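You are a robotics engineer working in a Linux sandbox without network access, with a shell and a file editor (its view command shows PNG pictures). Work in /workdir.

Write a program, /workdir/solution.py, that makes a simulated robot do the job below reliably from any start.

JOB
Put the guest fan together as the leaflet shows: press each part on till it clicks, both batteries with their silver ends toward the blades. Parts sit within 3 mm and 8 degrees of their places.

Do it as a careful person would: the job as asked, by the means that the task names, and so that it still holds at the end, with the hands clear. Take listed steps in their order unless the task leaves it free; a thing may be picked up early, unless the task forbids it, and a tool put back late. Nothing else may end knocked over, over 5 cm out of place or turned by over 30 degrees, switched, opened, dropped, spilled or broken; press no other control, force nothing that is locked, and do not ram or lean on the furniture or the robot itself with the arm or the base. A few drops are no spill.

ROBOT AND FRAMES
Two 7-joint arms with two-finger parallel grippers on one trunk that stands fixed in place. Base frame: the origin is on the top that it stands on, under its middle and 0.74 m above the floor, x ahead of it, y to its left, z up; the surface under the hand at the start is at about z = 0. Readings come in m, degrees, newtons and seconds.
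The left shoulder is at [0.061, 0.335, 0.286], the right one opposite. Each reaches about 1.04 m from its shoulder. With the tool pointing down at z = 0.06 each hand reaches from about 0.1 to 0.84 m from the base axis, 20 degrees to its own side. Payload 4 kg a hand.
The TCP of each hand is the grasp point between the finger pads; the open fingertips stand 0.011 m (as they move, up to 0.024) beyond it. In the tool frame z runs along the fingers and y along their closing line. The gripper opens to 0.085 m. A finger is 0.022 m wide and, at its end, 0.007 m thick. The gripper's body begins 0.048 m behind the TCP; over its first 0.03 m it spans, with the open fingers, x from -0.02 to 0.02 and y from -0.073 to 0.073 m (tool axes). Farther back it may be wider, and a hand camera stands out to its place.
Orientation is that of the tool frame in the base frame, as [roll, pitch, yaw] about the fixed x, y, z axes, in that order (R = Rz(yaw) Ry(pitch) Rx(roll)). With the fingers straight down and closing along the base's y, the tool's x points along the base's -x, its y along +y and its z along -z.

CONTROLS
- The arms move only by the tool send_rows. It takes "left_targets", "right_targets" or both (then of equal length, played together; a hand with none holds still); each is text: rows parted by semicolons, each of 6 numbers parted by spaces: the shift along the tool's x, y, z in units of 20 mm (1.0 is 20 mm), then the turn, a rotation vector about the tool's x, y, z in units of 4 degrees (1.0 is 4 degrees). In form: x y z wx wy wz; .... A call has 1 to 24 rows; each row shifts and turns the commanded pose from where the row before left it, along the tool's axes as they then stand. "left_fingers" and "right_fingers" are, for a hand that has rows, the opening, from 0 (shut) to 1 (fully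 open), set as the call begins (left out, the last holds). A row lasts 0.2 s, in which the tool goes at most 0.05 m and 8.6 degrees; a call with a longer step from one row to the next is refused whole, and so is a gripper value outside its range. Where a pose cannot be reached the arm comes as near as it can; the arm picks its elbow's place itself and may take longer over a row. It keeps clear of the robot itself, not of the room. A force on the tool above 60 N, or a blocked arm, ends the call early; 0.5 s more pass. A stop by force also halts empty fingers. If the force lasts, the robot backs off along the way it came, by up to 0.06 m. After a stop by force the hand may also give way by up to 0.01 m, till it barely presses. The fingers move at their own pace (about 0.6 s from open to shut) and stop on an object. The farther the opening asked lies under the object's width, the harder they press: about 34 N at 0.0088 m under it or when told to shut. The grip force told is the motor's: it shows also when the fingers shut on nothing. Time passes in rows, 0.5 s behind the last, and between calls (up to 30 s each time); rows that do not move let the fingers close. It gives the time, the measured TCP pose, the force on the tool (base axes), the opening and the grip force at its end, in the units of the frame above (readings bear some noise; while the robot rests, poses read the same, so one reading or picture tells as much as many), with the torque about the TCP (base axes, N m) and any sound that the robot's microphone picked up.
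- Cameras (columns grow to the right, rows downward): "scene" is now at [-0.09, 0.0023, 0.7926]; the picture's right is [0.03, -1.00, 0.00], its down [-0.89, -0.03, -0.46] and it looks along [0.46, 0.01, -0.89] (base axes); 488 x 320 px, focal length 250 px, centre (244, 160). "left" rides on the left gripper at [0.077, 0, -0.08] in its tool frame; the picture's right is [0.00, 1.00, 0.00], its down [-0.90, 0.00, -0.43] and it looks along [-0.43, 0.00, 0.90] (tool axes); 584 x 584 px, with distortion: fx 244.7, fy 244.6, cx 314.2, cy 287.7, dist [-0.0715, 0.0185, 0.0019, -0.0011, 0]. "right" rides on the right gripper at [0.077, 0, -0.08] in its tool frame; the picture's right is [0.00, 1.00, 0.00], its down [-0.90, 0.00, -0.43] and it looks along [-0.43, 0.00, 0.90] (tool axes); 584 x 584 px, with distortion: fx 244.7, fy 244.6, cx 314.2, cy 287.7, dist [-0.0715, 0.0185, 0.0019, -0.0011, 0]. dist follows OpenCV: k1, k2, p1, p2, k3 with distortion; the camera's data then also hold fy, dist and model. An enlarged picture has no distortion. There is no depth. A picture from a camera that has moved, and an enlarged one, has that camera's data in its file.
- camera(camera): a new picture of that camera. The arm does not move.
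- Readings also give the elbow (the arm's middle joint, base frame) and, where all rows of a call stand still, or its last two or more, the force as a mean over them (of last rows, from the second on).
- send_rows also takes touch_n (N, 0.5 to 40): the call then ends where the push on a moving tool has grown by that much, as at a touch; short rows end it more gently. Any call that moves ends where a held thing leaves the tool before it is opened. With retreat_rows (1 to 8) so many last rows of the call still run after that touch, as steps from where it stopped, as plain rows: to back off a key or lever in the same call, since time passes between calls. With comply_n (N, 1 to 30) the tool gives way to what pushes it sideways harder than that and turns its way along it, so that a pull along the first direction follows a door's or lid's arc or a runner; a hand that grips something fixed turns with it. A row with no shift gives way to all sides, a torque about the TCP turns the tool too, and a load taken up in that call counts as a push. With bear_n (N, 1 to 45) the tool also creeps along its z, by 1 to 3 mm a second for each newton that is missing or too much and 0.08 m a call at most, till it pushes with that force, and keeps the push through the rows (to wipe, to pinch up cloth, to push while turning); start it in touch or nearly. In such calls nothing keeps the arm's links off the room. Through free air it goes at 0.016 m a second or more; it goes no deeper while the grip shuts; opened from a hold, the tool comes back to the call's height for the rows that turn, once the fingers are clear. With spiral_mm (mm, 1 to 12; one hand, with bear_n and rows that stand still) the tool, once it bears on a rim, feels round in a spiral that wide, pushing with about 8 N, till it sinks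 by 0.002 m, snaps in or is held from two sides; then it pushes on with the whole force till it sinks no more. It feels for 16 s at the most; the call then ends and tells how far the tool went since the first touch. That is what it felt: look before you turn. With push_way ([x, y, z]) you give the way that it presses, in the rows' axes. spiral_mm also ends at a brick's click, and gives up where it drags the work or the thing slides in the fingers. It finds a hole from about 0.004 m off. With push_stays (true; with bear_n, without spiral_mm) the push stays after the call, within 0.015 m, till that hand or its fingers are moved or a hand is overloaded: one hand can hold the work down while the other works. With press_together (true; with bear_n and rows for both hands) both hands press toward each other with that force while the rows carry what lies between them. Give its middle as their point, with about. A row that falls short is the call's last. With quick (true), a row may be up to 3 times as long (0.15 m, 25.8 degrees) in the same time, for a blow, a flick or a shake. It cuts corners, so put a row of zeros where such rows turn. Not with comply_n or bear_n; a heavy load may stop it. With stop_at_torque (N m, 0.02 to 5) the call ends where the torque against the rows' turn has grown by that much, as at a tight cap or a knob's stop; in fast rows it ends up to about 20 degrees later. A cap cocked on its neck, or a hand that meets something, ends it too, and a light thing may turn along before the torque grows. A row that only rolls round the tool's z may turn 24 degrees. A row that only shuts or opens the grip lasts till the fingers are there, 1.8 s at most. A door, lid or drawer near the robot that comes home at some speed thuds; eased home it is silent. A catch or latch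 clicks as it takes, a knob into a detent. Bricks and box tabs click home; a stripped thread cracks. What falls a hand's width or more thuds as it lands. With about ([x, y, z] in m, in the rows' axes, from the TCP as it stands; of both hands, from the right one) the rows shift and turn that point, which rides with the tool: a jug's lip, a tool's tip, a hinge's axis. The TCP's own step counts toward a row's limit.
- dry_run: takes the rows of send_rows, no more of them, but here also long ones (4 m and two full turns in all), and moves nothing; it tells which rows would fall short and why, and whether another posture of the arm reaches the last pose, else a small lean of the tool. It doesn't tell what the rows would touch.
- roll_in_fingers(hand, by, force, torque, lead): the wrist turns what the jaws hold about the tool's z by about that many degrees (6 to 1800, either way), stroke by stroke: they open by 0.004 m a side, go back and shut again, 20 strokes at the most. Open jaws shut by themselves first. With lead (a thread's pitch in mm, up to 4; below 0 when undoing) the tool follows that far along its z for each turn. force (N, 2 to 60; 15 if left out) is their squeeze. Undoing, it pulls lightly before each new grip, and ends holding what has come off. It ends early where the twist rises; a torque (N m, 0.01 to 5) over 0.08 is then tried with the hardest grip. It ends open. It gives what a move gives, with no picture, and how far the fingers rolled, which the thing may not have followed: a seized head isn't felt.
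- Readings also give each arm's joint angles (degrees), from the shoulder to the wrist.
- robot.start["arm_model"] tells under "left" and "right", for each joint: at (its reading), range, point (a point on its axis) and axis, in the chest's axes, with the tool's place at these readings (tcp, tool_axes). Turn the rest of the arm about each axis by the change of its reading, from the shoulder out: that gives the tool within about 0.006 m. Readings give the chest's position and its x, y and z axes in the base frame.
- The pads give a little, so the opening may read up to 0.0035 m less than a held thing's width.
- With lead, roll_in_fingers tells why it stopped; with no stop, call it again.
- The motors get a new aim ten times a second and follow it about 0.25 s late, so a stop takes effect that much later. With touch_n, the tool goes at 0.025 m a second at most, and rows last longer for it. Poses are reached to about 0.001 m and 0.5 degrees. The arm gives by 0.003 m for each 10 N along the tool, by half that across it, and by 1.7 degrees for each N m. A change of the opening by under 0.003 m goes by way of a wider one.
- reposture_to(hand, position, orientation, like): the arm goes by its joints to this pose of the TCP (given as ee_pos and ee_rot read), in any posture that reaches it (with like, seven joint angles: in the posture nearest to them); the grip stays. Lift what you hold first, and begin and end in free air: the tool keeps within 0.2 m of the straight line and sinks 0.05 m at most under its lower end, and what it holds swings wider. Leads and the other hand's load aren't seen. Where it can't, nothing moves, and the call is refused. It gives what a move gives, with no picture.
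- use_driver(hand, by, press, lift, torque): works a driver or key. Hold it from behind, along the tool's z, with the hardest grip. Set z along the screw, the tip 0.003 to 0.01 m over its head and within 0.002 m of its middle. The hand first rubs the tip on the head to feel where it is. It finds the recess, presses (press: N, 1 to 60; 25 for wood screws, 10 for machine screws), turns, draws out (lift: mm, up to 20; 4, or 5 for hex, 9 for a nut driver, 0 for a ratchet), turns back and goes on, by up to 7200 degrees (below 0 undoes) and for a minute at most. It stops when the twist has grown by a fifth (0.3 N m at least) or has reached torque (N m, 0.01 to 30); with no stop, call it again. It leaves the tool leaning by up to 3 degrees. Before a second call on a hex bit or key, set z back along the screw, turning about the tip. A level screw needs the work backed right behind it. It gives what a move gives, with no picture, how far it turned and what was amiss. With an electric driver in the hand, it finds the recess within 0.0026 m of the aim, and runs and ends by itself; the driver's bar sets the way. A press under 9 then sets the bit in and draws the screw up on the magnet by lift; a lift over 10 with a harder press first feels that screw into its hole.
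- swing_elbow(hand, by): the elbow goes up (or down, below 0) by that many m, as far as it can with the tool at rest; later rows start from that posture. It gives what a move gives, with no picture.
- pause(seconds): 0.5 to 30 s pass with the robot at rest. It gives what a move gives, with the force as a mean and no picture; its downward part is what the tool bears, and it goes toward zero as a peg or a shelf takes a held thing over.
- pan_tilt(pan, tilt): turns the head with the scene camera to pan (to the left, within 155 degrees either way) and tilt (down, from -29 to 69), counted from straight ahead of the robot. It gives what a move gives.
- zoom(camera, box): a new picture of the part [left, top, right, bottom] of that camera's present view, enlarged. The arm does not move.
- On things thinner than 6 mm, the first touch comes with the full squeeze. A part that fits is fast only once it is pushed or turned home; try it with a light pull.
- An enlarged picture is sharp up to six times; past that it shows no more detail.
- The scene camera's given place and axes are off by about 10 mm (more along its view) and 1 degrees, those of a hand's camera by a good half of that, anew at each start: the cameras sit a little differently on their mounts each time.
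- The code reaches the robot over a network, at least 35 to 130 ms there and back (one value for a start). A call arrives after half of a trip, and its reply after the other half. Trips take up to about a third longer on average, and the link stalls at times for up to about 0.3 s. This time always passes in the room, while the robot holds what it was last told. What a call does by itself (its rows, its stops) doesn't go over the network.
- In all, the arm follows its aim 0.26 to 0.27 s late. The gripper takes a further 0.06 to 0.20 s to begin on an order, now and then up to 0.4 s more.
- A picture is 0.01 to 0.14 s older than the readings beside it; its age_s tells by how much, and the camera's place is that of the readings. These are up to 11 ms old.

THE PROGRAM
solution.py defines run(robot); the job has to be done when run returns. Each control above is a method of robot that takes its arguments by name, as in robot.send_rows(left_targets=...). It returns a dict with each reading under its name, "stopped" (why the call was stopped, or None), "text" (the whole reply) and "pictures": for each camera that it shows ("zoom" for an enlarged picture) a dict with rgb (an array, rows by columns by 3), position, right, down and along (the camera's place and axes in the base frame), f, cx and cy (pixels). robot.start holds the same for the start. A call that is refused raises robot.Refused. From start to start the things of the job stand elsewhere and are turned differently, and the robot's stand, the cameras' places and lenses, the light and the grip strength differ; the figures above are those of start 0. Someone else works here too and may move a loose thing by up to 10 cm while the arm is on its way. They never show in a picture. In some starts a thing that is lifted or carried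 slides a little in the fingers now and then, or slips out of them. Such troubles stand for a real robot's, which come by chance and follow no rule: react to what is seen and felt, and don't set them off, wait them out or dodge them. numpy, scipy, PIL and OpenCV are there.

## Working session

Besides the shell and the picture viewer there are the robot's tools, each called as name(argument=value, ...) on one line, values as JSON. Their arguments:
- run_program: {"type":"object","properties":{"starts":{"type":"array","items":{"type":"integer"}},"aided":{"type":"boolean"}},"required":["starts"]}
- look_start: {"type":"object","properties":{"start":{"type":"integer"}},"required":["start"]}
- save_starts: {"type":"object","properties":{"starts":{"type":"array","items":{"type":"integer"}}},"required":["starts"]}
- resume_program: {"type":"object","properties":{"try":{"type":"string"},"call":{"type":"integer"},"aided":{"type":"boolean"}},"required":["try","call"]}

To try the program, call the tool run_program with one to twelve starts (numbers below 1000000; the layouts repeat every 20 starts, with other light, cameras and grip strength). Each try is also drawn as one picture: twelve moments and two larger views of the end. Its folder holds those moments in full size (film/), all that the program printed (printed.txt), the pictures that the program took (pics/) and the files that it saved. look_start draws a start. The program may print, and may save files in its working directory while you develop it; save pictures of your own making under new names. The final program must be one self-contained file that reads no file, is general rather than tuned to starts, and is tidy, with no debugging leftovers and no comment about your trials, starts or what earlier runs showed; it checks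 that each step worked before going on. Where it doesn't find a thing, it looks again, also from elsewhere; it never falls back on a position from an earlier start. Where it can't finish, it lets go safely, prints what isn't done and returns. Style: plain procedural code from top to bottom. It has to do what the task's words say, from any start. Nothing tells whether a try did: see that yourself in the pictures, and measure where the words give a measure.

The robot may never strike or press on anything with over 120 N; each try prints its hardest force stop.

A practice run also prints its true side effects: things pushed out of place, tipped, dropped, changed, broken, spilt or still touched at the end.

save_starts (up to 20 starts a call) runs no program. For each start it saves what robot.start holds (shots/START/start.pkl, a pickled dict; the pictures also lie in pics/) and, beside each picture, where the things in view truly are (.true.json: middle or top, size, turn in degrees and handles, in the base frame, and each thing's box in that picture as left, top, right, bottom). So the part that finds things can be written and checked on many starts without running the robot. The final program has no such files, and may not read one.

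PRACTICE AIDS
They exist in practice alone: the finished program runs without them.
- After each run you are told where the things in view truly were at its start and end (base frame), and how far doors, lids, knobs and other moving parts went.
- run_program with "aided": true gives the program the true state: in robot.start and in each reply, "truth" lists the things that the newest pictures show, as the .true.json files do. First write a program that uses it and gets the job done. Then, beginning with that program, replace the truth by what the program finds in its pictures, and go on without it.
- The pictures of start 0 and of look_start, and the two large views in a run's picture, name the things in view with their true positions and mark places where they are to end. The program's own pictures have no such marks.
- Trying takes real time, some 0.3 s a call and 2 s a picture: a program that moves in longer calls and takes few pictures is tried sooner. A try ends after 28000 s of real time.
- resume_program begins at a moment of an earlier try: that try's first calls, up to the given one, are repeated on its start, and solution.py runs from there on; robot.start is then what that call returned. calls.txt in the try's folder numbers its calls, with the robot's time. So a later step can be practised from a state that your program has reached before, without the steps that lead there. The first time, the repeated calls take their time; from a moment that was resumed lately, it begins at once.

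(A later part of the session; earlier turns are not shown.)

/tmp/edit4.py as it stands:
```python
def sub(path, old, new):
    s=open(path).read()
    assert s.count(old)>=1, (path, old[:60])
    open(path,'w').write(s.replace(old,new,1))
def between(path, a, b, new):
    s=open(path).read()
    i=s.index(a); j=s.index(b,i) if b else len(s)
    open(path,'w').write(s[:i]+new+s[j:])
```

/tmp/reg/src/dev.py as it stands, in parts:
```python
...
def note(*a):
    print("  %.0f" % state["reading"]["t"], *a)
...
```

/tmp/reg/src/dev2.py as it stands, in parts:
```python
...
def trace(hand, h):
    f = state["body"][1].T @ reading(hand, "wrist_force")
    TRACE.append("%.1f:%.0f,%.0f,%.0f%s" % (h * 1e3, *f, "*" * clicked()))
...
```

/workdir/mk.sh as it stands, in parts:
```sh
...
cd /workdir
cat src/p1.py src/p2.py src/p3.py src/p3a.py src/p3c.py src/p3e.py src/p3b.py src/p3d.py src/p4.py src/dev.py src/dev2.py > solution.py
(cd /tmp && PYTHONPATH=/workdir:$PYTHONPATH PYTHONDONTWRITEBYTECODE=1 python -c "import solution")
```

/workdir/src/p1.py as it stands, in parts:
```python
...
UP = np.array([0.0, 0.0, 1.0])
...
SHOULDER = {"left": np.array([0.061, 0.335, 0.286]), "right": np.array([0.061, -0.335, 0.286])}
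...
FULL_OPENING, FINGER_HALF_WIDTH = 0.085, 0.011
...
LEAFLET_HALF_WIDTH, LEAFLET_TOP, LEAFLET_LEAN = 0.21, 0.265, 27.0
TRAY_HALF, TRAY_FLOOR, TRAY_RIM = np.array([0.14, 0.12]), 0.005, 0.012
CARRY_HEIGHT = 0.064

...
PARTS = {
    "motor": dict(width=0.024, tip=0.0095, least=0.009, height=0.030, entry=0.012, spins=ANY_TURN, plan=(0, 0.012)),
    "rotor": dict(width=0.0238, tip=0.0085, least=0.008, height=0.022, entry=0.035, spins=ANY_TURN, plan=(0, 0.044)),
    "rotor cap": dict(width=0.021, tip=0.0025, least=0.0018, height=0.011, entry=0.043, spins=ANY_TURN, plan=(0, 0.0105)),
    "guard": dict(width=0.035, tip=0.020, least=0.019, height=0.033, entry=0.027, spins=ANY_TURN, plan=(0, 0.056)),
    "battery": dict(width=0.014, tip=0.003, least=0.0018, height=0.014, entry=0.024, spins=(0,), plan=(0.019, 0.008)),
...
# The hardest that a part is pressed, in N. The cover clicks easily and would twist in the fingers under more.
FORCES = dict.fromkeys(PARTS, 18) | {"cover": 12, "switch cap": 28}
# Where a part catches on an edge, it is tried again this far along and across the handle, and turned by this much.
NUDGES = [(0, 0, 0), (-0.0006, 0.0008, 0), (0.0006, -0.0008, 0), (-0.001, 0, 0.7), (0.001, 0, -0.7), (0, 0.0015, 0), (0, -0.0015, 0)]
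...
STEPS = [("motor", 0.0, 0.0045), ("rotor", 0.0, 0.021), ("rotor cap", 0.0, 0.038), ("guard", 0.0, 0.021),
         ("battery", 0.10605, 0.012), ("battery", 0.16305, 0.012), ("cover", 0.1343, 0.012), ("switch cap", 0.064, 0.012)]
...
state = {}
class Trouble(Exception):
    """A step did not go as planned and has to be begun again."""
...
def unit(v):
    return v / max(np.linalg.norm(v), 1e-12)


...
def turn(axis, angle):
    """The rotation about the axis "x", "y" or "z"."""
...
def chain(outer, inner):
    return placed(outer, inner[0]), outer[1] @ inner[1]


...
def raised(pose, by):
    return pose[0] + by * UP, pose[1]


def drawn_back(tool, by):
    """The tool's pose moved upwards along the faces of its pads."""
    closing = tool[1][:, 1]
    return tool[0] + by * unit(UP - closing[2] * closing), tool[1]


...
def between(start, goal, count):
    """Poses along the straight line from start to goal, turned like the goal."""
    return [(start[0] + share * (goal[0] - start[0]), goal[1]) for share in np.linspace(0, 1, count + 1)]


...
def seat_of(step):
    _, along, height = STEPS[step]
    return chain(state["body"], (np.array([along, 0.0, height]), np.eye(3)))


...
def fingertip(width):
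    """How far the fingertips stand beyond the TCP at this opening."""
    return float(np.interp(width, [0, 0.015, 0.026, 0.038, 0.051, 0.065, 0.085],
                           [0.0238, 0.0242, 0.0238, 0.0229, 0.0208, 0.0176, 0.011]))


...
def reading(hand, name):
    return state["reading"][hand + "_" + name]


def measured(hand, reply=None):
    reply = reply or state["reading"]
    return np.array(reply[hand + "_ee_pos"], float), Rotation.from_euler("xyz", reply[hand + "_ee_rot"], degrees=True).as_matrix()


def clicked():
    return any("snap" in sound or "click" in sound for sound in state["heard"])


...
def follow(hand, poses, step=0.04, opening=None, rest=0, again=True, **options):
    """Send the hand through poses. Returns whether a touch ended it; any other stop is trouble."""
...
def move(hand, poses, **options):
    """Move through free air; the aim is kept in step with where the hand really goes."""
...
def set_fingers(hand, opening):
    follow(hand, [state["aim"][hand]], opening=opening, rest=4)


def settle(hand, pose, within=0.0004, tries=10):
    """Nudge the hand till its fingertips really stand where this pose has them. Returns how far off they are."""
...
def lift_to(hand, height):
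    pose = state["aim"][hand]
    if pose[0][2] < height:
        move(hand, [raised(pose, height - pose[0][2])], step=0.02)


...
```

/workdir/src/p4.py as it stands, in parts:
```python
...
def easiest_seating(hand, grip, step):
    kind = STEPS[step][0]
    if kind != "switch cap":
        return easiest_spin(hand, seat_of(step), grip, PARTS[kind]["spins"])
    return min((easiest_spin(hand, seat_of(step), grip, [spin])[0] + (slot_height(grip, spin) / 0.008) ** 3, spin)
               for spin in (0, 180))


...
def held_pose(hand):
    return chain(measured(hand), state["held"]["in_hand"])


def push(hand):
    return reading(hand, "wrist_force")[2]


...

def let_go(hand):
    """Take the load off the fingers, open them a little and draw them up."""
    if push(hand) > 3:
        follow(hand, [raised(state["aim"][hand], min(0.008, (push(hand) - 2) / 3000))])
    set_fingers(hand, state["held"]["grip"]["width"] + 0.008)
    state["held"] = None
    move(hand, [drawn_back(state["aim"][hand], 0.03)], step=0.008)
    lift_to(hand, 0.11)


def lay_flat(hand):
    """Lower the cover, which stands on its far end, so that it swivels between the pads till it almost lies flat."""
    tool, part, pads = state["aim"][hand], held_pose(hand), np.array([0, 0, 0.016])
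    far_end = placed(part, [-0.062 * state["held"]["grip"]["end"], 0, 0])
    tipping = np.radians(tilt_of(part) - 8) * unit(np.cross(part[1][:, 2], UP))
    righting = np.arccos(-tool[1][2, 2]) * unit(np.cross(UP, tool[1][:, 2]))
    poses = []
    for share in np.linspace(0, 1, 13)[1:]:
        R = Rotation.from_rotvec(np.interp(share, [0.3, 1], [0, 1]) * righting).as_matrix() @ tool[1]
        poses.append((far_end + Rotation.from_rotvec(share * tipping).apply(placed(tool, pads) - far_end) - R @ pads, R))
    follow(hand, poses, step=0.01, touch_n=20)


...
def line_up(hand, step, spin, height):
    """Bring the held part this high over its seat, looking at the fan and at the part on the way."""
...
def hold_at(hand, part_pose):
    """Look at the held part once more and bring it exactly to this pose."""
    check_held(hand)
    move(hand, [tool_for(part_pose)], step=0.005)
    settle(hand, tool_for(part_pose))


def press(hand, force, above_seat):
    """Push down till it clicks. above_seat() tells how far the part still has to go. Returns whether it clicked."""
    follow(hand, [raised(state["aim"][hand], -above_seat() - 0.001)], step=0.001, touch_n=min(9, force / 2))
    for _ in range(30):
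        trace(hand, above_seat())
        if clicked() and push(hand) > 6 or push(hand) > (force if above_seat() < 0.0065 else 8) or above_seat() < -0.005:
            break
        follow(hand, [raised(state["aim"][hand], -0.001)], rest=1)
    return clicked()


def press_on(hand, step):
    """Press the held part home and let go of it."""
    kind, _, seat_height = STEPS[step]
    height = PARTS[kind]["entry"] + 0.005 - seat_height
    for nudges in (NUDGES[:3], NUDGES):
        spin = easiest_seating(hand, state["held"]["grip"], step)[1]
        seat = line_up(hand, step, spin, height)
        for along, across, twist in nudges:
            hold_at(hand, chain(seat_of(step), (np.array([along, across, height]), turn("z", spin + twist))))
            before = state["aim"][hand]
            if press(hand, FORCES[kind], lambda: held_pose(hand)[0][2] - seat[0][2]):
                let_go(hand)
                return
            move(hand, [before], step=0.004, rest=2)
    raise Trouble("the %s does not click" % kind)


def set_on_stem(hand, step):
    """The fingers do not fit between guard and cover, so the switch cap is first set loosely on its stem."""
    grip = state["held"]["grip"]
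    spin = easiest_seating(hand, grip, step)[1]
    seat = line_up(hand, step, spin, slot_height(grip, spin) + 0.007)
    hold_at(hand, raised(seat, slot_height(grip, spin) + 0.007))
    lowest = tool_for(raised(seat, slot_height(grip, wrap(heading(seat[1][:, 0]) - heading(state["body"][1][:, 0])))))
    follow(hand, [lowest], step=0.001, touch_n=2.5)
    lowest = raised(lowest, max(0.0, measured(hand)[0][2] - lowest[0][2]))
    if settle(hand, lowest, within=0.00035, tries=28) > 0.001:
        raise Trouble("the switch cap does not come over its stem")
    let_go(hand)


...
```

run_program(starts=[154,155,158,160])

```text
start 154: the program ran to its end; ended at 344 s after 222 calls; force stops 0; side effects: none; picture: runs/053_start154/film.png
truly, at the start (base frame, m): fan body middle [0.385, -0.005, 0.013], turned -52.0 degrees; fan motor middle [0.365, 0.355, 0.02], turned -70.0 degrees; five-blade rotor middle [0.278, 0.309, 0.016], turned -83.0 degrees; rotor cap middle [0.221, 0.012, 0.006], turned 65.0 degrees; fan guard middle [0.401, 0.245, 0.021], turned 95.0 degrees; blue battery middle [0.228, -0.299, 0.012], turned 17.0 degrees; blue battery middle [0.201, -0.049, 0.007], turned -136.0 degrees; battery cover middle [0.368, -0.415, 0.014], turned 124.0 degrees; switch cap middle [0.393, -0.301, 0.011], turned -35.0 degrees; fan head tray middle [0.35, 0.28, 0.006], turned -83.0 degrees; guest fan leaflet middle [0.652, -0.02, 0.133], turned -94.0 degrees; fan handle tray middle [0.331, -0.342, 0.006], turned -111.0 degrees
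truly, at the end (base frame, m): fan body middle [0.387, -0.005, 0.013], turned -52.0 degrees; fan motor middle [0.343, 0.052, 0.019], turned -123.0 degrees; five-blade rotor middle [0.341, 0.049, 0.032], turned -121.0 degrees; rotor cap middle [0.343, 0.052, 0.044], turned 58.0 degrees; fan guard middle [0.401, 0.245, 0.021], turned 95.0 degrees; blue battery middle [0.228, -0.299, 0.012], turned 17.0 degrees; blue battery middle [0.201, -0.049, 0.007], turned -136.0 degrees; battery cover middle [0.368, -0.415, 0.014], turned 124.0 degrees
271/2 heard: snap F 8.5
329/2 down 1.6|0,-0,3:3 1.6|-0,0,3:4 1.5|0,1,4:2 1.5|-0,-0,5:5 1.5|1,0,5:4 1.5|-0,0,6:5 1.5|0,-1,7:2 1.5|-0,-0,9:2 1.5|0,0,7:2 1.4|0,1,10:3 1.4|0,0,10:1 0.3|-1,-0,8:10* 0.3|0,0,9:5* 0.3|-0,-1,9:1* 0.3|-2,-1,10:13* 0.3|-1,-0,12:8* 0.3|0,-0,11:4* 0.3|-0,-2,15:4* 0.2|0,-1,14:1* 0.2|-1,-2,16:12* 0.2|-1,-1,16:5* 0.1|0,-1,17:8* 0.1|-0,-2,18:9* -0.4|-0,0,17:2* -1.2|0,-2,18:9* -1.2|-1,0,17:4* -1.2|-2,-0,17:6* -1.5|-0,-0,18:4* -1.8|-1,-0,17:9* -2.1|1,1,19:9* -3.1|-1,0,19:6* -3.1|0,-0,19:4* -3.1|-0,-0,20:4* -3.1|-1,-0,20:8* -3.2|-2,-1,22:14* -3.2|1,-1,22:4* right [ -2.7  -2.9 -18. ] ('rotor cap', 0, 0, 0, 0.021)
331/2 heard: pop F 14.3
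344/10 The fan is put together.

start 155: the program ran to its end; ended at 288 s after 190 calls; force stops 0; side effects: none; picture: runs/053_start155/film.png
truly, at the start (base frame, m): fan body middle [0.251, 0.058, 0.013], turned -80.0 degrees; fan motor middle [0.282, 0.266, 0.02], turned 172.0 degrees; five-blade rotor middle [0.249, 0.373, 0.016], turned -89.0 degrees; rotor cap middle [0.276, 0.309, 0.011], turned 86.0 degrees; fan guard middle [0.392, 0.293, 0.021], turned 26.0 degrees; blue battery middle [0.25, -0.238, 0.012], turned -8.0 degrees; blue battery middle [0.137, -0.191, 0.007], turned 77.0 degrees; battery cover middle [0.395, -0.237, 0.014], turned 136.0 degrees; switch cap middle [0.167, -0.32, 0.006], turned -83.0 degrees; fan head tray middle [0.318, 0.337, 0.006], turned -89.0 degrees; guest fan leaflet middle [0.615, 0.046, 0.133], turned -91.0 degrees; fan handle tray middle [0.321, -0.225, 0.006], turned -90.0 degrees
truly, at the end (base frame, m): fan body middle [0.25, 0.056, 0.013], turned -79.0 degrees; fan motor middle [0.236, 0.127, 0.019], turned -89.0 degrees; five-blade rotor middle [0.238, 0.124, 0.032], turned -59.0 degrees; rotor cap middle [0.236, 0.127, 0.044], turned 170.0 degrees; fan guard middle [0.392, 0.293, 0.021], turned 26.0 degrees; blue battery middle [0.25, -0.238, 0.012], turned -8.0 degrees; blue battery middle [0.137, -0.191, 0.007], turned 77.0 degrees; battery cover middle [0.395, -0.237, 0.014], turned 136.0 degrees; switch cap middle [0.167, -0.32, 0.006], turned -83.0 degrees
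253/2 heard: snap F 7.9
273/2 heard: pop F 12.4
273/2 down 1.6|-1,1,1:4 1.4|1,-0,2:9 1.4|0,-0,3:3 1.3|0,0,4:8 1.4|0,-1,6:7 1.4|1,-2,7:10 1.3|1,0,7:4 1.3|1,-0,6:7 1.3|-1,-1,7:6 0.2|-1,-0,8:5* 0.2|-1,0,8:1* 0.2|-0,-1,10:4* 0.2|-1,-1,10:6* 0.1|0,-0,9:3* 0.1|-1,-0,11:6* 0.1|-1,1,11:6* 0.0|-0,-1,10:9* -0.7|0,-0,12:2* right [-0.5 -1.5 -9. ] ('rotor cap', 0, 8, 0, 0.021)
288/10 The fan is put together.

start 158: the program ran to its end; ended at 300 s after 191 calls; force stops 0; side effects: none; picture: runs/053_start158/film.png
truly, at the start (base frame, m): fan body middle [0.356, 0.031, 0.013], turned -89.0 degrees; fan motor middle [0.459, 0.227, 0.02], turned 80.0 degrees; five-blade rotor middle [0.217, 0.09, 0.011], turned 82.0 degrees; rotor cap middle [0.22, 0.178, 0.006], turned 20.0 degrees; fan guard middle [0.439, 0.347, 0.021], turned 9.0 degrees; blue battery middle [0.252, -0.036, 0.007], turned -30.0 degrees; blue battery middle [0.433, -0.208, 0.012], turned -99.0 degrees; battery cover middle [0.394, -0.335, 0.014], turned -58.0 degrees; switch cap middle [0.275, -0.396, 0.011], turned 91.0 degrees; fan head tray middle [0.376, 0.298, 0.006], turned -91.0 degrees; fan handle tray middle [0.332, -0.288, 0.006], turned -84.0 degrees; guest fan leaflet middle [0.659, 0.016, 0.133], turned -91.0 degrees
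truly, at the end (base frame, m): fan body middle [0.356, 0.03, 0.013], turned -88.0 degrees; fan motor middle [0.354, 0.102, 0.019], turned 156.0 degrees; five-blade rotor middle [0.351, 0.102, 0.032], turned 164.0 degrees; rotor cap middle [0.354, 0.102, 0.044], turned 111.0 degrees; fan guard middle [0.439, 0.347, 0.021], turned 9.0 degrees; blue battery middle [0.252, -0.036, 0.007], turned -30.0 degrees; blue battery middle [0.433, -0.208, 0.012], turned -99.0 degrees; battery cover middle [0.394, -0.335, 0.014], turned -58.0 degrees; switch cap middle [0.275, -0.396, 0.011], turned 91.0 degrees
241/2 heard: snap F 9.5
285/2 down 1.8|0,0,0:2 2.0|0,-0,2:1 2.0|-0,-0,3:3 2.0|-1,0,3:8 1.9|0,-1,3:7 1.9|-1,-0,6:4 1.7|-0,-1,6:3 1.7|1,0,6:4 1.6|-2,0,7:6 1.6|1,0,7:12 1.5|-0,1,10:4 1.5|0,-0,9:3 0.7|-0,-1,10:2* 0.7|-1,-1,10:2* 0.7|-1,-2,12:12* 0.8|-0,1,10:4* 0.7|0,-1,12:9* 0.7|-1,-1,13:1* 0.7|-1,-2,15:13* 0.7|-1,-1,15:6* 0.7|0,0,13:4* 0.7|0,-1,16:8* 0.7|-0,0,16:2* 0.7|-0,-0,17:3* 0.6|-1,1,17:8* 0.6|-1,-1,19:3* 0.6|-1,-1,19:5* 0.6|0,-1,21:8* 0.6|-0,-2,20:6* 0.6|0,-0,20:7* 0.5|-3,-0,22:10* right [ -2.2  -3.5 -15.5] ('rotor cap', 0, 15, -0.003, 0.021)
287/2 heard: pop F 13.9
300/10 The fan is put together.

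start 160: the program ran to its end; ended at 326 s after 226 calls; force stops 0; side effects: none; picture: runs/053_start160/film.png
truly, at the start (base frame, m): fan body middle [0.274, 0.043, 0.013], turned -12.0 degrees; fan motor middle [0.2, 0.162, 0.015], turned -36.0 degrees; five-blade rotor middle [0.301, 0.343, 0.016], turned -105.0 degrees; rotor cap middle [0.451, 0.095, 0.006], turned 92.0 degrees; fan guard middle [0.436, 0.305, 0.021], turned -90.0 degrees; blue battery middle [0.361, -0.285, 0.012], turned -111.0 degrees; blue battery middle [0.466, -0.041, 0.007], turned -99.0 degrees; battery cover middle [0.31, -0.097, 0.009], turned -30.0 degrees; switch cap middle [0.46, -0.112, 0.006], turned 24.0 degrees; guest fan leaflet middle [0.626, -0.011, 0.133], turned -91.0 degrees; fan head tray middle [0.371, 0.295, 0.006], turned -90.0 degrees; fan handle tray middle [0.335, -0.306, 0.006], turned -92.0 degrees
truly, at the end (base frame, m): fan body middle [0.274, 0.041, 0.013], turned -11.0 degrees; fan motor middle [0.203, 0.054, 0.019], turned -47.0 degrees; five-blade rotor middle [0.204, 0.051, 0.032], turned -80.0 degrees; rotor cap middle [0.203, 0.054, 0.044], turned 111.0 degrees; fan guard middle [0.436, 0.305, 0.021], turned -90.0 degrees; blue battery middle [0.361, -0.285, 0.012], turned -111.0 degrees; blue battery middle [0.466, -0.041, 0.007], turned -99.0 degrees; battery cover middle [0.31, -0.097, 0.009], turned -30.0 degrees; switch cap middle [0.46, -0.112, 0.006], turned 24.0 degrees
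177/2 Trying again: the rotor cap is no longer where it was
272/2 heard: snap F 9.4
312/2 down 1.5|-0,-0,0:2 1.5|-0,0,1:1 1.5|0,0,3:1 1.5|0,0,3:5 1.4|1,-1,5:6 1.4|0,-1,7:4 1.4|0,-1,6:6 1.4|0,1,7:2 1.4|0,-1,6:6 1.4|0,-1,7:5 1.4|0,-0,7:2 1.3|-1,-0,10:5 0.4|-1,0,9:11* 0.4|-1,-0,9:5* 0.4|0,-0,9:2* 0.4|-0,0,11:5* 0.3|-1,-1,10:9* 0.3|-2,0,13:10* 0.3|1,-1,13:3* 0.3|2,-1,15:9* 0.3|-1,-1,16:7* 0.3|1,-1,17:3* 0.3|-1,-2,19:6* 0.3|-1,0,19:11* 0.3|0,-1,18:3* 0.2|0,-1,19:3* 0.2|1,-1,20:1* 0.2|-1,-0,22:7* 0.1|0,-1,23:1* right [ -0.5  -3.2 -14.5] ('rotor cap', 0, 0, 0, 0.021)
314/2 heard: pop F 6.0
326/10 The fan is put together.
```

```bash
cd /workdir; rm -rf src_v5; cp -r src src_v5; python - <<'EOF'
exec(open('/tmp/edit4.py').read())
between('src/p4.py','def press(hand, force, above_seat):','def set_on_stem(','''def press(hand, force, above_seat):
    """Push down till it clicks, and take the load off again. above_seat() tells how far the part still has to go.

    Under load the arm swerves away from its shoulder, and a few newtons sideways lever the motor out of its clips.
    So the aim leans towards the shoulder, and gives way to whatever sideways force is left. Returns whether it clicked.
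    """
    free_lag = measured(hand)[0][2] - state["aim"][hand][0][2]
    follow(hand, [raised(state["aim"][hand], -above_seat())], step=0.001, touch_n=3, rest=3)
    (start, R), depth, given = state["aim"][hand], 0.0, np.zeros(3)
    inwards = unit((SHOULDER[hand] - start) * [1, 1, 0])
    for _ in range(60):
        trace(hand, above_seat())
        if clicked() or push(hand) > (force if above_seat() < 0.0065 else 8) or above_seat() < -0.005:
            break
        depth += 0.0007
        given += 0.00012 * np.array(reading(hand, "wrist_force")) * [1, 1, 0]
        lag = measured(hand)[0][2] - (start[2] - depth) - free_lag
        follow(hand, [(start - depth * UP + 0.22 * lag * inwards + given, R)], step=0.0005, rest=4)
    lag = measured(hand)[0][2] - state["aim"][hand][0][2] - free_lag
    if lag > 0.001:
        follow(hand, [(start + (lag - 0.001 - depth) * UP + 0.5 * given, R)], step=0.0015, rest=1)
    trace(hand, above_seat())
    return clicked()


def push_rotor_home(hand, seat):
    """Let go of the rotor on its shaft and press it home with the fingertips, which then straddle its peg.

    Were it still gripped as it clicks, it would wrench the motor out.
    """
    R, opening = state["aim"][hand][1], 0.01
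    low_edge = R @ [-FINGER_HALF_WIDTH * np.sign(R[2, 0]) * (abs(R[2, 0]) > 0.05), 0, fingertip(opening)]
    tool = (seat[0] + HUB_HEIGHT * UP - low_edge, R)
    let_go(hand, clear=0.022)
    move(hand, [raised(tool, 0.014)], step=0.005, opening=opening, rest=4)
    settle(hand, raised(tool, 0.014))
    home = press(hand, FORCES["rotor"], lambda: measured(hand)[0][2] - tool[0][2])
    move(hand, [raised(tool, 0.02)], step=0.005)
    if not home:
        raise Trouble("the rotor does not click")


def press_on(hand, step):
    """Press the held part home and let go of it."""
    kind, _, seat_height = STEPS[step]
    height = PARTS[kind]["entry"] + 0.005 - seat_height
    for nudges in (NUDGES[:3], NUDGES):
        spin = easiest_seating(hand, state["held"]["grip"], step)[1]
        seat = line_up(hand, step, spin, height)
        for along, across, twist in nudges:
            hold_at(hand, chain(seat_of(step), (np.array([along, across, height]), turn("z", spin + twist))))
            before = state["aim"][hand]
            if kind == "rotor":
                follow(hand, [raised(before, 0.005 - height)], step=0.001, touch_n=2.5)
                note("rotor set", round((held_pose(hand)[0][2] - seat[0][2]) * 1e3, 1), reading(hand, "wrist_force"))
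                if held_pose(hand)[0][2] - seat[0][2] < 0.008:
                    push_rotor_home(hand, seat)
                    return
            elif press(hand, FORCES[kind], lambda: held_pose(hand)[0][2] - seat[0][2]):
                let_go(hand)
                return
            move(hand, [before], step=0.004, rest=2)
    raise Trouble("the %s does not click" % kind)


''')
between('src/p4.py','def let_go(hand):','def lay_flat(','''def let_go(hand, clear=0.03):
    """Take the load off the fingers, open them a little and draw them up."""
    if push(hand) > 4:
        follow(hand, [raised(state["aim"][hand], min(0.008, (push(hand) - 2) / 3000))])
    set_fingers(hand, state["held"]["grip"]["width"] + 0.008)
    state["held"] = None
    move(hand, [drawn_back(state["aim"][hand], clear)], step=0.008)


''')
sub('src/p4.py','''            let_go(hand)
            state["things"].append''','''            let_go(hand)
            state["things"].append''')
sub('src/p1.py','CARRY_HEIGHT = 0.064','CARRY_HEIGHT, HUB_HEIGHT = 0.064, 0.0169')
sub('src/p1.py','TRAY_HALF, TRAY_FLOOR, TRAY_RIM = np.array([0.14, 0.12]), 0.005, 0.012','TRAY_HALF, TRAY_FLOOR = np.array([0.14, 0.12]), 0.005')
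sub('src/p1.py','FORCES = dict.fromkeys(PARTS, 18) | {"cover": 12, "switch cap": 28}','FORCES = dict.fromkeys(PARTS, 18) | {"rotor": 9, "rotor cap": 14, "cover": 12, "switch cap": 28}')
EOF
grep -n "TRAY_RIM\|let_go\|lift_to" src/p*.py; cat src/p3c.py
```

```text
src/p1.py:335:def lift_to(hand, height):
src/p1.py:345:    lift_to(hand, 0.11)
src/p1.py:349:    lift_to(hand, 0.38)
src/p4.py:312:    lift_to(hand, max(goal[0][2], measured(hand)[0][2] + CARRY_HEIGHT - lowest_of(kind, held_pose(hand))) - 0.002)
src/p4.py:318:def let_go(hand, clear=0.03):
src/p4.py:352:            let_go(hand)
src/p4.py:360:    lift_to(hand, measured(hand)[0][2] + CARRY_HEIGHT - held_pose(hand)[0][2] - 0.002)
src/p4.py:412:    let_go(hand, clear=0.022)
src/p4.py:438:                let_go(hand)
src/p4.py:455:    let_go(hand)
src/p4.py:538:        let_go(held["hand"])


# ---------------------------------------------------------------- measuring from close by

def look(hand, kind, pose, margin):
    picture = close_up(hand, placed(pose, SHAPES[kind]["points"][::7]), margin)
    log("part", picture, kind=kind, guess=pose, hand=hand, margin=margin)
    return picture


def on_rim(kind, pose):
    """Whether a part at this pose reaches over the rim of a tray."""
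    foot = placed(pose, FOOTPRINTS[kind])
    beyond = [(abs(placed(inverse(tray), foot)[:, :2]) - TRAY_HALF).max(1) for tray in trays()]
    return any(distances.min() < -0.008 and distances.max() > 0.003 for distances in beyond)


def lies_well(kind, pose):
    """Whether a part at this pose stands upright on the bare table or on a tray's floor."""
    return tilt_of(pose) < 6 and abs(pose[0][2] - floor_at(pose[0])) < 0.006 and not on_rim(kind, pose) \
        and np.linalg.norm((pose[0] - state["body"][0])[:2]) > 0.052


def level_guesses(picture, guess):
    """The poses on the table or on a tray's floor that look from this camera as the guess does."""
    floors = {floor_at(guess[0] + 0.02 * towards(angle)) for angle in range(0, 360, 45)} if len(trays()) == 2 else (0.0, TRAY_FLOOR)
    return [(ray_to_plane(picture, project(picture, guess[0]), height), turn("z", heading(guess[1][:, 0]))) for height in floors]


def measure_part(kind, guess, picture):
    """The pose of a loose part that stands near the guess."""
    swing = {"rotor": 5, "battery": 8, "cover": 4}.get(kind, 0)
    fits = [locate([picture], SHAPES[kind], start, 0.028, swing, [0.002, 0.002, 0.0003, 0, 0, swing / 2]) for start in level_guesses(picture, guess)]
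    (agreement,), pose = max(fits, key=lambda fit: fit[0][0] - 10 * abs(fit[1][0][2] - guess[0][2]))
    log_fit(kind, [agreement], pose)
    if agreement < 0.45:
        state["mistaken"].append((kind, guess[0]))
        raise Trouble("the %s is not where it was" % kind)
    if kind == "battery" and silver_end_first(picture, pose)[1][:, 0] @ pose[1][:, 0] < 0:
        raise Trouble("the battery lies the other way round")
    return pose


def confirm_part(kind, guess, pictures):
    """A loose part's exact pose from these pictures, the last of them taken from just over it."""
    if len(pictures) > 1:
        freedom = [0.002, 0.002, 0.0003, 0, 0, kind in ("rotor", "battery", "cover")]
        fits = [refine(pictures, SHAPES[kind], start, freedom) for start in level_guesses(pictures[0], guess)]
    else:
        fits = [refine(pictures, SHAPES[kind], guess, [0.001, 0.001, 0.0003, 0, 0, 0], (guess[0], np.eye(3)))]
    pose, agreement = max(fits, key=lambda fit: sum(fit[1]) - 20 * abs(fit[0][0][2] - guess[0][2]))
    log_fit(kind, agreement, pose)
    if agreement[-1] < 0.28:
        raise Trouble("the %s is no longer where it was" % kind)
    return pose


def held_model_pose(tool):
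    """Where the held part's shape lies with the tool at this pose."""
    return spun(chain(tool, state["held"]["in_hand"]), -state["held"]["spin"])


def past_held(picture):
    """The picture with the held part among the things that stand in the way."""
    if state["held"]:
        picture["in_front"].append((held_model_pose(picture["tool"]), SHAPES[state["held"]["kind"]]["planes"]))
    return picture


def viewpoint(hand, tool):
    """A pose near this one, and turned like it, from which the hand's camera sees much of the fan."""
    model, points, choices = fan_shape(state["step"]), obstacles(), []
    seat = np.array([STEPS[state["step"]][1], 0, 0])
    camera_side = heading(tool[1][:, 0])
    for distance, side in [(0.0, 0)] + [(distance, side) for distance in (0.045, 0.085, 0.125) for side in range(0, 360, 30)]:
        pose = (tool[0] + distance * towards(camera_side + side), tool[1])
        seen = contour(past_held(hand_view(hand, pose)), model, state["body"])[0]
        cost = strain(hand, pose) + 8 * distance
        if state["held"]:
            legs = [between(state["aim"][hand], pose, 12), between(pose, tool, 8)]
            cost += 6 * exposure(legs[0], points) + 12 * exposure(legs[1], points) + 4 * (tallest_under(pose, points) > 0)
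        choices.append((np.exp(-np.linalg.norm(seen - seat, axis=1) / 0.15).sum(), cost, pose))
    most = max(choice[0] for choice in choices) + 1
    return min(choices, key=lambda choice: choice[1] - 15 * choice[0] / most)[2]


def measure_body(hand, tool):
    """Look at the fan from near this pose of the hand and find just where it lies."""
    travel(hand, viewpoint(hand, tool), rest=2)
    model = fan_shape(state["step"])
    picture = past_held(close_up(hand, placed(state["body"], model["points"][::20]), 0.02))
    log("body", picture, hand=hand)
    agreement, pose = locate([picture], model, state["body"], 0.03, 5, [0.002, 0.002, 0, 0, 0, 1])
    log_fit("body", agreement, pose)
    if agreement[0] < 0.33:
        state["mistaken"].append(("body", state["body"][0]))
        raise Trouble("the fan is not where it was")
    state["body"] = pose


def check_held(hand):
    """Make sure that the part still sits in the fingers as it did, and measure just how."""
    held = state["held"]
    kind, model = held["kind"], SHAPES[held["kind"]]
    if not holding(hand):
        raise Trouble("the %s is no longer held" % kind)
    picture = close_up(hand, placed(held_model_pose(measured(hand)), model["points"][::7]), 0.01)
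    tool = picture["tool"]
    expected, pads = spun(chain(tool, held["as_gripped"]), -held["spin"]), (placed(tool, [0, 0, 0.018]), tool[1])
    log("held", picture, kind=kind, guess=expected, hand=hand)
    freedom = [0.002, 0.001, 0.0005, 0.5, 2, 1.5 * (kind == "rotor")]
    starts = [expected] + [search(picture, model, expected, reach)[1] for reach in (0.002, 0.012)]
    fits = [refine([picture], model, start, freedom, pads) for start in starts]
    pose, (agreement,) = max(fits, key=lambda fit: fit[1][0] - 10 * np.linalg.norm(fit[0][0] - expected[0]))
    log_held(kind, agreement, pose, expected, tool)
    in_hand = chain(inverse(tool), spun(pose, held["spin"]))
    first = held.setdefault("first_seen", in_hand)
    askew = not -0.004 < reading(hand, "gripper_width") - held["grip"]["width"] < 0.003
    crept = np.linalg.norm(in_hand[0] - first[0]) > (0.0035 if kind == "cover" else 0.0015)
    if askew or crept or agreement < 0.3 or np.linalg.norm(pose[0] - expected[0]) > 0.004:
        held["in_hand"] = raised(held["as_gripped"], 0.006 * (first is not in_hand))
        raise Trouble("the %s has slid in the fingers" % kind)
    held["in_hand"] = in_hand
```

```bash
cd /workdir; python - <<'EOF'
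exec(open('/tmp/edit4.py').read())
sub('src/p4.py','def let_go(hand, clear=0.03):','def let_go(hand):')
sub('src/p4.py','''drawn_back(state["aim"][hand], clear)], step=0.008)
''','''drawn_back(state["aim"][hand], 0.03)], step=0.008)
    lift_to(hand, 0.11)
''')
sub('src/p4.py','let_go(hand, clear=0.022)','let_go(hand)')
sub('src/p4.py','''    move(hand, [raised(tool, 0.014)], step=0.005, opening=opening, rest=4)
''','''    move(hand, [raised(tool, 0.03)], step=0.01, opening=opening, rest=2)
    move(hand, [raised(tool, 0.014)], step=0.005, rest=2)
''')
EOF
grep -E "^[0-9]+ 7 " runs/045_start202/diary.txt | cut -c1-170; echo; grep -E "^[0-9]+ 7 " runs/045_start200/diary.txt | cut -c1-170 | head -16; echo; for f in runs/04[01]_*/diary.txt; do grep -E "^[0-9]+ 7 (pressed|poke)" $f | awk '{if($3=="poke") printf "%s %s %s %s %s | ", $4,$5,$6,$7,$8; else printf "%s %s ", $4, $NF} END{print ""}'; done
```

```text
482 7 fit switch cap [0.92] [ 306.7 -301.2    5. ] yaw0.2 tilt0.0 T[ 0.3  0.2 -0. ] yaw65 tilt0
484 7 fit switch cap [0.88 0.78] [ 306.8 -301.2    5. ] yaw0.2 tilt0.0 T[0.2 0.2 0. ] yaw65 tilt0
492 7 held switch cap 0.64 [ 0.3 -0.2  0.   0.3] T[-0.5 -0.   0.1] yaw65 tilt0 w13.9
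500 7 fit body [0.81] [175.3 -37.7   0. ] yaw-18.6 tilt0.0 T[ 0.3 -1.8 -0. ] yaw1 tilt0
500 7 held switch cap 0.69 [ 0.3 -0.4  0.  -0.2] T[ 0.5 -0.2  0.2] yaw66 tilt1 w13.9
500 7 skim 44 [ 64. -86.  62.]
506 7 held switch cap 0.62 [ 0.3 -0.3 -0.  -0.5] T[ 1.  -0.4  0.8] yaw66 tilt0 w13.9
526 7 poke 3.1 right [ 0.52 -0.22 -0.83]
547 7 fit body [0.81] [175. -39.   0.] yaw-18.6 tilt0.0 T[ 0.2 -0.5 -0. ] yaw1 tilt0
576 7 pressed False right 1.2:-1,0,6 0.9:-1,0,6 0.8:-0,1,9 0.5:-1,1,10 0.4:-0,1,10 0.2:-1,1,12 0.0:1,-0,18 0.0:-1,0,20 -0.1:-1,-1,20 -0.1:-1,-1,23 -0.2:-1,-1,26 -0.4:-0,-
584 7 fit body [0.8] [175.1 -39.3   0. ] yaw-18.6 tilt0.0 T[ 0.  -0.3 -0. ] yaw1 tilt0
606 7 pressed False right 1.3:-0,-0,5 0.9:2,1,7 0.8:0,-1,11 0.7:-1,0,10 0.6:-0,-2,14 0.5:-3,-3,16 0.4:-1,-2,19 0.3:-2,-2,22 0.2:-0,-1,23 0.2:-1,-3,23 0.1:-2,-3,26 -0.1:-2
615 7 fit body [0.79] [175.3 -39.5   0. ] yaw-18.5 tilt0.0 T[-0.3 -0.2 -0. ] yaw1 tilt0
638 7 pressed True right 0.8:0,-0,3 0.7:1,-1,4 0.3:-0,-2,10 0.3:1,-2,10 0.4:2,-2,13 0.4:1,-2,16 0.3:3,-3,19 0.3:1,-3,20 0.2:1,-4,24 0.1:2,-4,26 0.1:2,-4,26 0.0:-1,-5,29*
640 7 heard: pop 1

409 7 fit switch cap [0.92] [ 460.  -111.5   -0. ] yaw-0.5 tilt0.0 T[ 0.  -0.5  0. ] yaw24 tilt0
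411 7 fit switch cap [0.88 0.73] [ 459.9 -111.5   -0.1] yaw-0.5 tilt0.0 T[ 0.1 -0.5  0.1] yaw24 tilt0
417 7 held switch cap 0.73 [ 0.   0.8 -0.1 -0.6] T[0.8 0.4 0.1] yaw25 tilt0 w14.2
424 7 fit body [0.77] [203.3  63.2   0. ] yaw-12.6 tilt0.0 T[-0.7 -2.4 -0. ] yaw1 tilt0
424 7 held switch cap 0.64 [-0.   0.7 -0.  -0.5] T[-0.7  1.4  0.3] yaw25 tilt0 w14.2
424 7 skim 44 [ 62. -86.  63.]
431 7 held switch cap 0.64 [-0.   0.8 -0.1 -0.7] T[-0.9  1.4  0. ] yaw25 tilt0 w14.2
438 7 poke 1.7 right [ 0.52 -0.   -0.86]
459 7 fit body [0.79] [202.6  62.    0. ] yaw-12.3 tilt0.0 T[-0.4 -1.  -0. ] yaw0 tilt0
483 7 pressed False right -0.1:1,-0,3 -0.3:-0,-1,5 -0.3:0,-2,5 -0.4:-0,-2,7 -0.5:0,-2,10 -0.6:-1,-3,11 -0.6:-1,-3,14 -0.7:-1,-3,16 -0.8:-2,-5,18 -0.8:-2,-5,20 -0.9:-2,-5,
492 7 fit body [0.79] [202.7  62.1  -0. ] yaw-12.1 tilt0.0 T[-0.4 -1.2  0. ] yaw0 tilt0
516 7 pressed False right 0.3:-0,-0,2 0.1:0,-1,6 0.0:-0,-2,7 0.0:-1,-1,7 -0.2:-1,-3,11 -0.2:-1,-3,11 -0.2:-1,-3,14 -0.2:-1,-3,15 -0.3:-2,-3,17 -0.4:-2,-5,19 -0.4:-2,-4,21
525 7 fit body [0.79] [202.8  61.9  -0. ] yaw-11.9 tilt0.0 T[0.2 0.2 0. ] yaw-0 tilt0
553 7 pressed False right -0.3:1,1,1 -0.5:1,0,3 -0.6:1,-1,6 -0.7:-0,-2,8 -0.7:0,-1,10 -0.8:0,-3,12 -0.8:-1,-3,15 -0.7:-1,-3,17 -0.7:-1,-5,19 -0.8:-1,-5,20 -0.8:-0,-4,23 -
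554 7 heard: pop 1
555 7 Trying again: the switch cap does not click

1.2 right [ 0.54 0. | True -0.4:0,-1,9* 
3.3 left [ 0.52 -0.22 | True -0.1:-1,-1,21* 
1.2 left [ 0.54 0. | True -0.3:1,-0,8* 
1.6 right [ 0.54 0. | True -0.2:0,-0,8* 
1.1 right [ 0.52 -0. | True -0.2:-1,-3,11* 
1.6 right [ 0.54 0. | True -0.3:2,-2,16* 
1.6 right [ 0.54 0. | True 0.0:0,-1,7* 
1.6 right [ 0.54 0. | True -0.2:-1,1,9* 
1.2 right [ 0.54 0. | True -0.1:0,-1,11* 
1.4 right [ 0.52 -0. | True -0.1:-1,-1,9* 
1.0 left [ 0.52 -0. | True -0.2:-2,-3,8* 
4.3 left [-0.78 0.16 -0.61] | False -0.4:0,1,31 True -0.2:-1,0,20* 
2.2 right [ 0.52 -0. | True -0.2:-1,-1,9* 
4.5 right [-0.78 -0.16 -0.61] | False -0.0:3,-3,29 True 1.3:2,-0,8* 


1.6 left [ 0.54 0. | True -0.2:1,1,9* 
1.6 right [ 0.54 0. | True -0.5:1,0,12* 
1.2 right [ 0.54 0. | True 0.0:-1,-0,9* 
3.4 left [ 0.52 -0.22 | True -0.3:-1,0,22* 
1.2 right [ 0.54 0. | True -0.3:0,3,9* 
1.2 right [ 0.54 0. | True 0.3:-1,2,16* 
```

```bash
cd /workdir; cat src/p2.py; sed -n 136,307p src/p3.py
```

```text
# ---------------------------------------------------------------- pictures

def project(picture, points):
    """Pixels of points in the base frame."""
    d = points - picture["position"]
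    depth = np.maximum(d @ picture["along"], 1e-3)
    x, y = d @ picture["right"] / depth, d @ picture["down"] / depth
    if "dist" in picture:
        k1, k2, p1, p2, k3 = picture["dist"]
        r2 = np.minimum(x * x + y * y, 4.0)
        g = 1 + k1 * r2 + k2 * r2 ** 2 + k3 * r2 ** 3
        x, y = x * g + 2 * p1 * x * y + p2 * (r2 + 2 * x * x), y * g + p1 * (r2 + 2 * y * y) + 2 * p2 * x * y
    return np.stack([picture["cx"] + picture["f"] * x, picture["cy"] + picture.get("fy", picture["f"]) * y], -1)


def camera_axes(picture):
    return np.c_[picture["right"], picture["down"], picture["along"]]


def with_pose(picture, position, axes):
    return dict(picture, position=position, right=axes[:, 0], down=axes[:, 1], along=axes[:, 2])


def corrected(picture, mount):
    """The picture with its camera shifted and turned by the error of its mount."""
    axes = camera_axes(picture)
    return with_pose(picture, picture["position"] + axes @ mount[:3], axes @ Rotation.from_rotvec(mount[3:6]).as_matrix())


def enlarge(camera, view, points):
    """An enlarged picture of that camera that holds these points."""
    height, width = view["rgb"].shape[:2]
    pixels = project(view, points)
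    low, high = pixels.min(0), pixels.max(0)
    half = np.clip((high - low) / 2, 8, [width / 2, height / 2])
    middle = np.clip((low + high) / 2, half, [width, height] - half)
    box = [int(round(v)) for v in np.r_[middle - half, middle + half]]
    return call("zoom", camera=camera, box=box)["pictures"]["zoom"]


def ray_to_plane(picture, pixel, height):
    """The point at this height that a pixel of an enlarged picture shows."""
    ray = camera_axes(picture) @ [(pixel[0] - picture["cx"]) / picture["f"], (pixel[1] - picture["cy"]) / picture["f"], 1]
    return picture["position"] + ray * (height - picture["position"][2]) / ray[2]


def camera_in_tool(hand):
    start = state["robot"].start
    view = start["pictures"][hand]
    return chain(inverse(measured(hand, start)), (view["position"], camera_axes(view)))


def on_hand(hand, picture):
    """A picture of the hand's camera with its true place, the tool's pose, and the fingers that stand in the way."""
    tool = chain((picture["position"], camera_axes(picture)), inverse(camera_in_tool(hand)))
    return dict(corrected(picture, state["mounts"].get(hand, np.zeros(6))), tool=tool,
                in_front=[(tool, finger_planes(reading(hand, "gripper_width")))])


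def hand_view(hand, tool):
    """The hand's camera as it stands with the tool at this pose, without taking a picture."""
    return on_hand(hand, with_pose(state["robot"].start["pictures"][hand], *chain(tool, camera_in_tool(hand))))


def close_up(hand, points, margin):
    """An enlarged picture by the hand's camera of these points and of a margin round them."""
    around = np.concatenate([points + margin * towards(angle) for angle in range(0, 360, 45)])
    return on_hand(hand, enlarge(hand, hand_view(hand, measured(hand)), around))
}


def fan_shape(step):
    """The body with the parts on it that change its outline, as it is before this step."""
    fitted = [(SHAPES[kind], np.array([along, 0, height])) for kind, along, height in STEPS[3:step]]
    return joined((SHAPES["body"], np.zeros(3)), *fitted)


def finger_planes(opening):
    """The convex solids of the two fingers and of the gripper's body, in the tool frame, with a little to spare."""
    tip, inner = 1000 * fingertip(opening) + 0.6, 500 * opening - 0.3
    pad = [(12, inner, tip), (12, inner + 9, tip), (13, inner, tip - 40), (13, inner + 20, tip - 40), (12, inner + 17, tip - 8)]
    link = [(15, inner + 2, tip - 36), (15, inner + 30, tip - 30), (21, 10, -60), (21, 75, -60)]
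    solids = [[(s * x, side * y, z) for x, y, z in piece for s in (1, -1)] for piece in (pad, link) for side in (1, -1)]
    solids.append([(x, y, z) for x in (-38, 38) for y in (-45, 45) for z in (-47, -120)])
    return [ConvexHull(np.array(solid) / 1000).equations for solid in solids]


def behind(eye, points, solids):
    """Which points are hidden from the eye by these convex solids."""
    hidden = np.zeros(len(points), bool)
    for planes in solids:
        at_eye, at_point = planes[:, :3] @ eye + planes[:, 3] + 1e-4, points @ planes[:, :3].T + planes[:, 3] + 1e-4
        crossing = at_eye / np.where(abs(at_eye - at_point) < 1e-12, 1e-12, at_eye - at_point)
        enter = np.where(at_point < at_eye, crossing, 0).max(1)
        leave = np.where(at_point < at_eye, 1, np.where(at_eye > 0, -1, crossing)).min(1)
        hidden |= np.maximum(enter, 0) < np.minimum(leave, 1)
    return hidden


def contour(picture, model, pose):
    """The points of a shape at which the picture should show an edge, their pixels and the normals there."""
    eye = placed(inverse(pose), picture["position"])
    facing = (model["faces"] * (eye - model["points"])[:, None]).sum(2) > 0
    shown = np.flatnonzero((facing[:, 0] != facing[:, 1]) | facing[:, 0] & model["sharp"])
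    shown = shown[~behind(eye, model["points"][shown], model["planes"])]
    for frame, solids in picture.get("in_front", []):
        shown = shown[~behind(placed(inverse(frame), picture["position"]), placed(chain(inverse(frame), pose), model["points"][shown]), solids)]
    points = model["points"][shown]
    pixels = project(picture, placed(pose, points))
    ways = project(picture, placed(pose, points + 1e-4 * model["ways"][shown])) - pixels
    normals = ways[:, ::-1] * [1, -1] / np.maximum(np.linalg.norm(ways, axis=1), 1e-9)[:, None]
    inside = (pixels > 3).all(1) & (pixels < np.array(picture["rgb"].shape[1::-1]) - 4).all(1)
    return points[inside], pixels[inside], normals[inside]


# ---------------------------------------------------------------- fitting shapes to pictures

def pixels_per_metre(picture, point):
    return picture["f"] / ((point - picture["position"]) @ picture["along"])


def resampled(picture, point, size):
    """The picture with pixels of at least this size at that point, and with the tensor of its colour gradients."""
    factor = min(1.0, round(1 / (size * pixels_per_metre(picture, point)), 1)) or 0.1
    cache = picture.setdefault("cache", {})
    if factor not in cache:
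        rgb = cv2.resize(picture["rgb"].astype(np.float32), None, fx=factor, fy=factor, interpolation=cv2.INTER_AREA)
        shade = cv2.GaussianBlur(np.log(rgb + 12), (0, 0), 0.9)
        gx, gy = (cv2.Sobel(shade, cv2.CV_32F, *order, scale=1 / 8) for order in ((1, 0), (0, 1)))
        tensor = np.stack([(gx * gx - gy * gy).sum(2), 2 * (gx * gy).sum(2)], -1)
        grain = np.sqrt(np.percentile((gx * gx + gy * gy).sum(2)[rgb.max(2) > 0], 35))
        cache[factor] = dict(rgb=rgb, tensor=tensor, faint=2.5 * grain + 0.006, f=picture["f"] * factor, fy=picture["f"] * factor,
                             cx=(picture["cx"] + 0.5) * factor - 0.5, cy=(picture["cy"] + 0.5) * factor - 0.5)
    return dict(picture, **cache[factor])


def edge_strength(picture, tensor, normals):
    """From 0 to 1: how clear an edge with these normals is where the gradients' tensor has these values."""
    nx, ny = normals[..., 0], normals[..., 1]
    across = np.sqrt(np.maximum(tensor[..., 0] * (nx * nx - ny * ny) + tensor[..., 1] * 2 * nx * ny, 0))
    return across / (across + picture["faint"])


def edge_maps(picture, tensor):
    """How clear an edge is at each pixel, for each of twelve directions."""
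    return [edge_strength(picture, tensor, towards(angle).astype(np.float32)) for angle in range(0, 180, 15)]


def shift_scores(maps, pixels, normals, radius):
    """For each shift within radius, how well these points lie on edges. The maps have a border of that radius."""
    total = np.zeros((2 * radius + 1, 2 * radius + 1), np.float32)
    bins = np.round(np.degrees(np.arctan2(normals[:, 1], normals[:, 0])) / 15).astype(int) % 12
    for (column, row), k in zip(np.round(pixels).astype(int).tolist(), bins.tolist()):
        total += maps[k][row:row + 2 * radius + 1, column:column + 2 * radius + 1]
    return total / max(len(pixels), 20)


def search(picture, model, pose, reach, turns=(0,), size=0.0005):
    """How well a shape at best lies on edges, within reach on the table and with one of these turns, and its pose there."""
    middle = placed(pose, model["points"].mean(0))
    picture = resampled(picture, middle, size)
    trials = [(middle + turn("z", angle) @ (pose[0] - middle), turn("z", angle) @ pose[1]) for angle in turns]
    trials = [(trial,) + contour(picture, model, trial)[1:] for trial in trials]
    everywhere = np.round(np.concatenate([pixels for _, pixels, _ in trials])).astype(int)
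    if not len(everywhere):
        return 0.0, pose
    radius = int(np.ceil(reach * pixels_per_metre(picture, middle)))
    low, high = everywhere.min(0), everywhere.max(0) + 2 * radius + 1
    maps = edge_maps(picture, np.pad(picture["tensor"], ((radius, radius), (radius, radius), (0, 0)))[low[1]:high[1], low[0]:high[0]])
    best = (0.0, pose)
    for trial, pixels, normals in trials:
        _, score, _, shift = cv2.minMaxLoc(shift_scores(maps, np.round(pixels) - low, normals, radius))
        if score > best[0]:
            moved = ray_to_plane(picture, project(picture, middle) + shift - radius, middle[2])
            best = (score, (trial[0] + moved - middle, trial[1]))
    return best


def nearest_edges(picture, pixels, normals, window):
    """For each pixel the offset along its normal to the best edge near by, and how clear that edge is."""
    offsets = np.arange(-window - 0.5, window + 0.75, 0.5)
    samples = (pixels[:, None] + normals[:, None] * offsets[None, :, None]).astype(np.float32)
    tensor = cv2.remap(picture["tensor"], samples[..., 0], samples[..., 1], cv2.INTER_CUBIC)
    strength = edge_strength(picture, tensor, normals[:, None])
    left, here, right = strength[:, :-2], strength[:, 1:-1], strength[:, 2:]
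    peaks = here * ((here >= left) & (here > right))
    best = (peaks * (1 - 0.4 * (offsets[1:-1] / window) ** 2)).argmax(1)
    left, here, right, peaks = (a[np.arange(len(best)), best] for a in (left, here, right, peaks))
    return offsets[1:-1][best] + np.clip(0.25 * (right - left) / np.maximum(2 * here - left - right, 1e-6), -0.25, 0.25), peaks


def displaced(pose, change, frame=None):
    """The pose shifted and turned (in radians) along and about the axes of a frame, or else its own."""
    frame = pose if frame is None else frame
    return chain(chain(frame, (change[:3], Rotation.from_rotvec(change[3:]).as_matrix())), chain(inverse(frame), pose))


def refine(pictures, model, pose, freedom, frame=None, size=0.00018):
    """Draw a shape onto the edges of these pictures. Returns its pose and, for each picture, how well it agrees.

    freedom: how far the pose may be off along and about the axes of the frame, in m and degrees.
    """
    spread = np.array(freedom, float) * [1, 1, 1, np.pi / 180, np.pi / 180, np.pi / 180]
    change = np.zeros(6)
    for coarseness, window in ((2, 4), (2, 2.5), (1, 4), (1, 2.5), (1, 2)):
        now, rows, misses, weights, agreement = displaced(pose, change, frame), [], [], [], []
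        for picture in pictures:
            picture = resampled(picture, pose[0], size * coarseness)
            points, pixels, normals = contour(picture, model, now)
            if len(points) < 12:
                agreement.append(0.0)
                continue
            offsets, clarity = nearest_edges(picture, pixels, normals, window)
            nudged = [project(picture, placed(displaced(pose, change + 1e-5 * axis, frame), points)) for axis in np.eye(6)]
            rows.append(np.stack([((other - pixels) * normals).sum(1) / 1e-5 for other in nudged], 1) * spread)
            misses.append(offsets)
            weights.append(clarity ** 2)
            agreement.append(float(np.mean(np.clip(2.5 * clarity - 0.6, 0, 1) * np.exp(-(offsets / 1.5) ** 2))))
        if not rows:
            break
        rows, misses, weights = np.concatenate(rows), np.concatenate(misses), np.concatenate(weights)
        so_far, step = change / np.maximum(spread, 1e-12), np.zeros(6)
        for _ in range(6):
            weighted = rows.T * 0.15 * weights / (1 + ((misses - rows @ step) / (0.35 * window)) ** 2) ** 2
            step = np.linalg.solve(weighted @ rows + np.eye(6), weighted @ misses - so_far)
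        change = change + step * spread
    return displaced(pose, change, frame), agreement


def locate(pictures, model, guess, reach, swing, freedom):
    """Find a shape within reach of a guess and within swing of its turn. Returns its agreements and its pose."""
    extent = np.linalg.norm(model["points"] - model["points"].mean(0), axis=1).max()
    pose = guess
    for size in (0.001, 0.0004):
        step = 1.5 * np.degrees(size / extent)
        count = int(np.ceil(swing / step))
        pose = search(pictures[-1], model, pose, reach, np.arange(-count, count + 1) * step, size)[1]
        reach, swing = min(reach, 0.004), min(swing, step)
    pose, agreement = refine(pictures, model, pose, freedom)
    return agreement, pose
```

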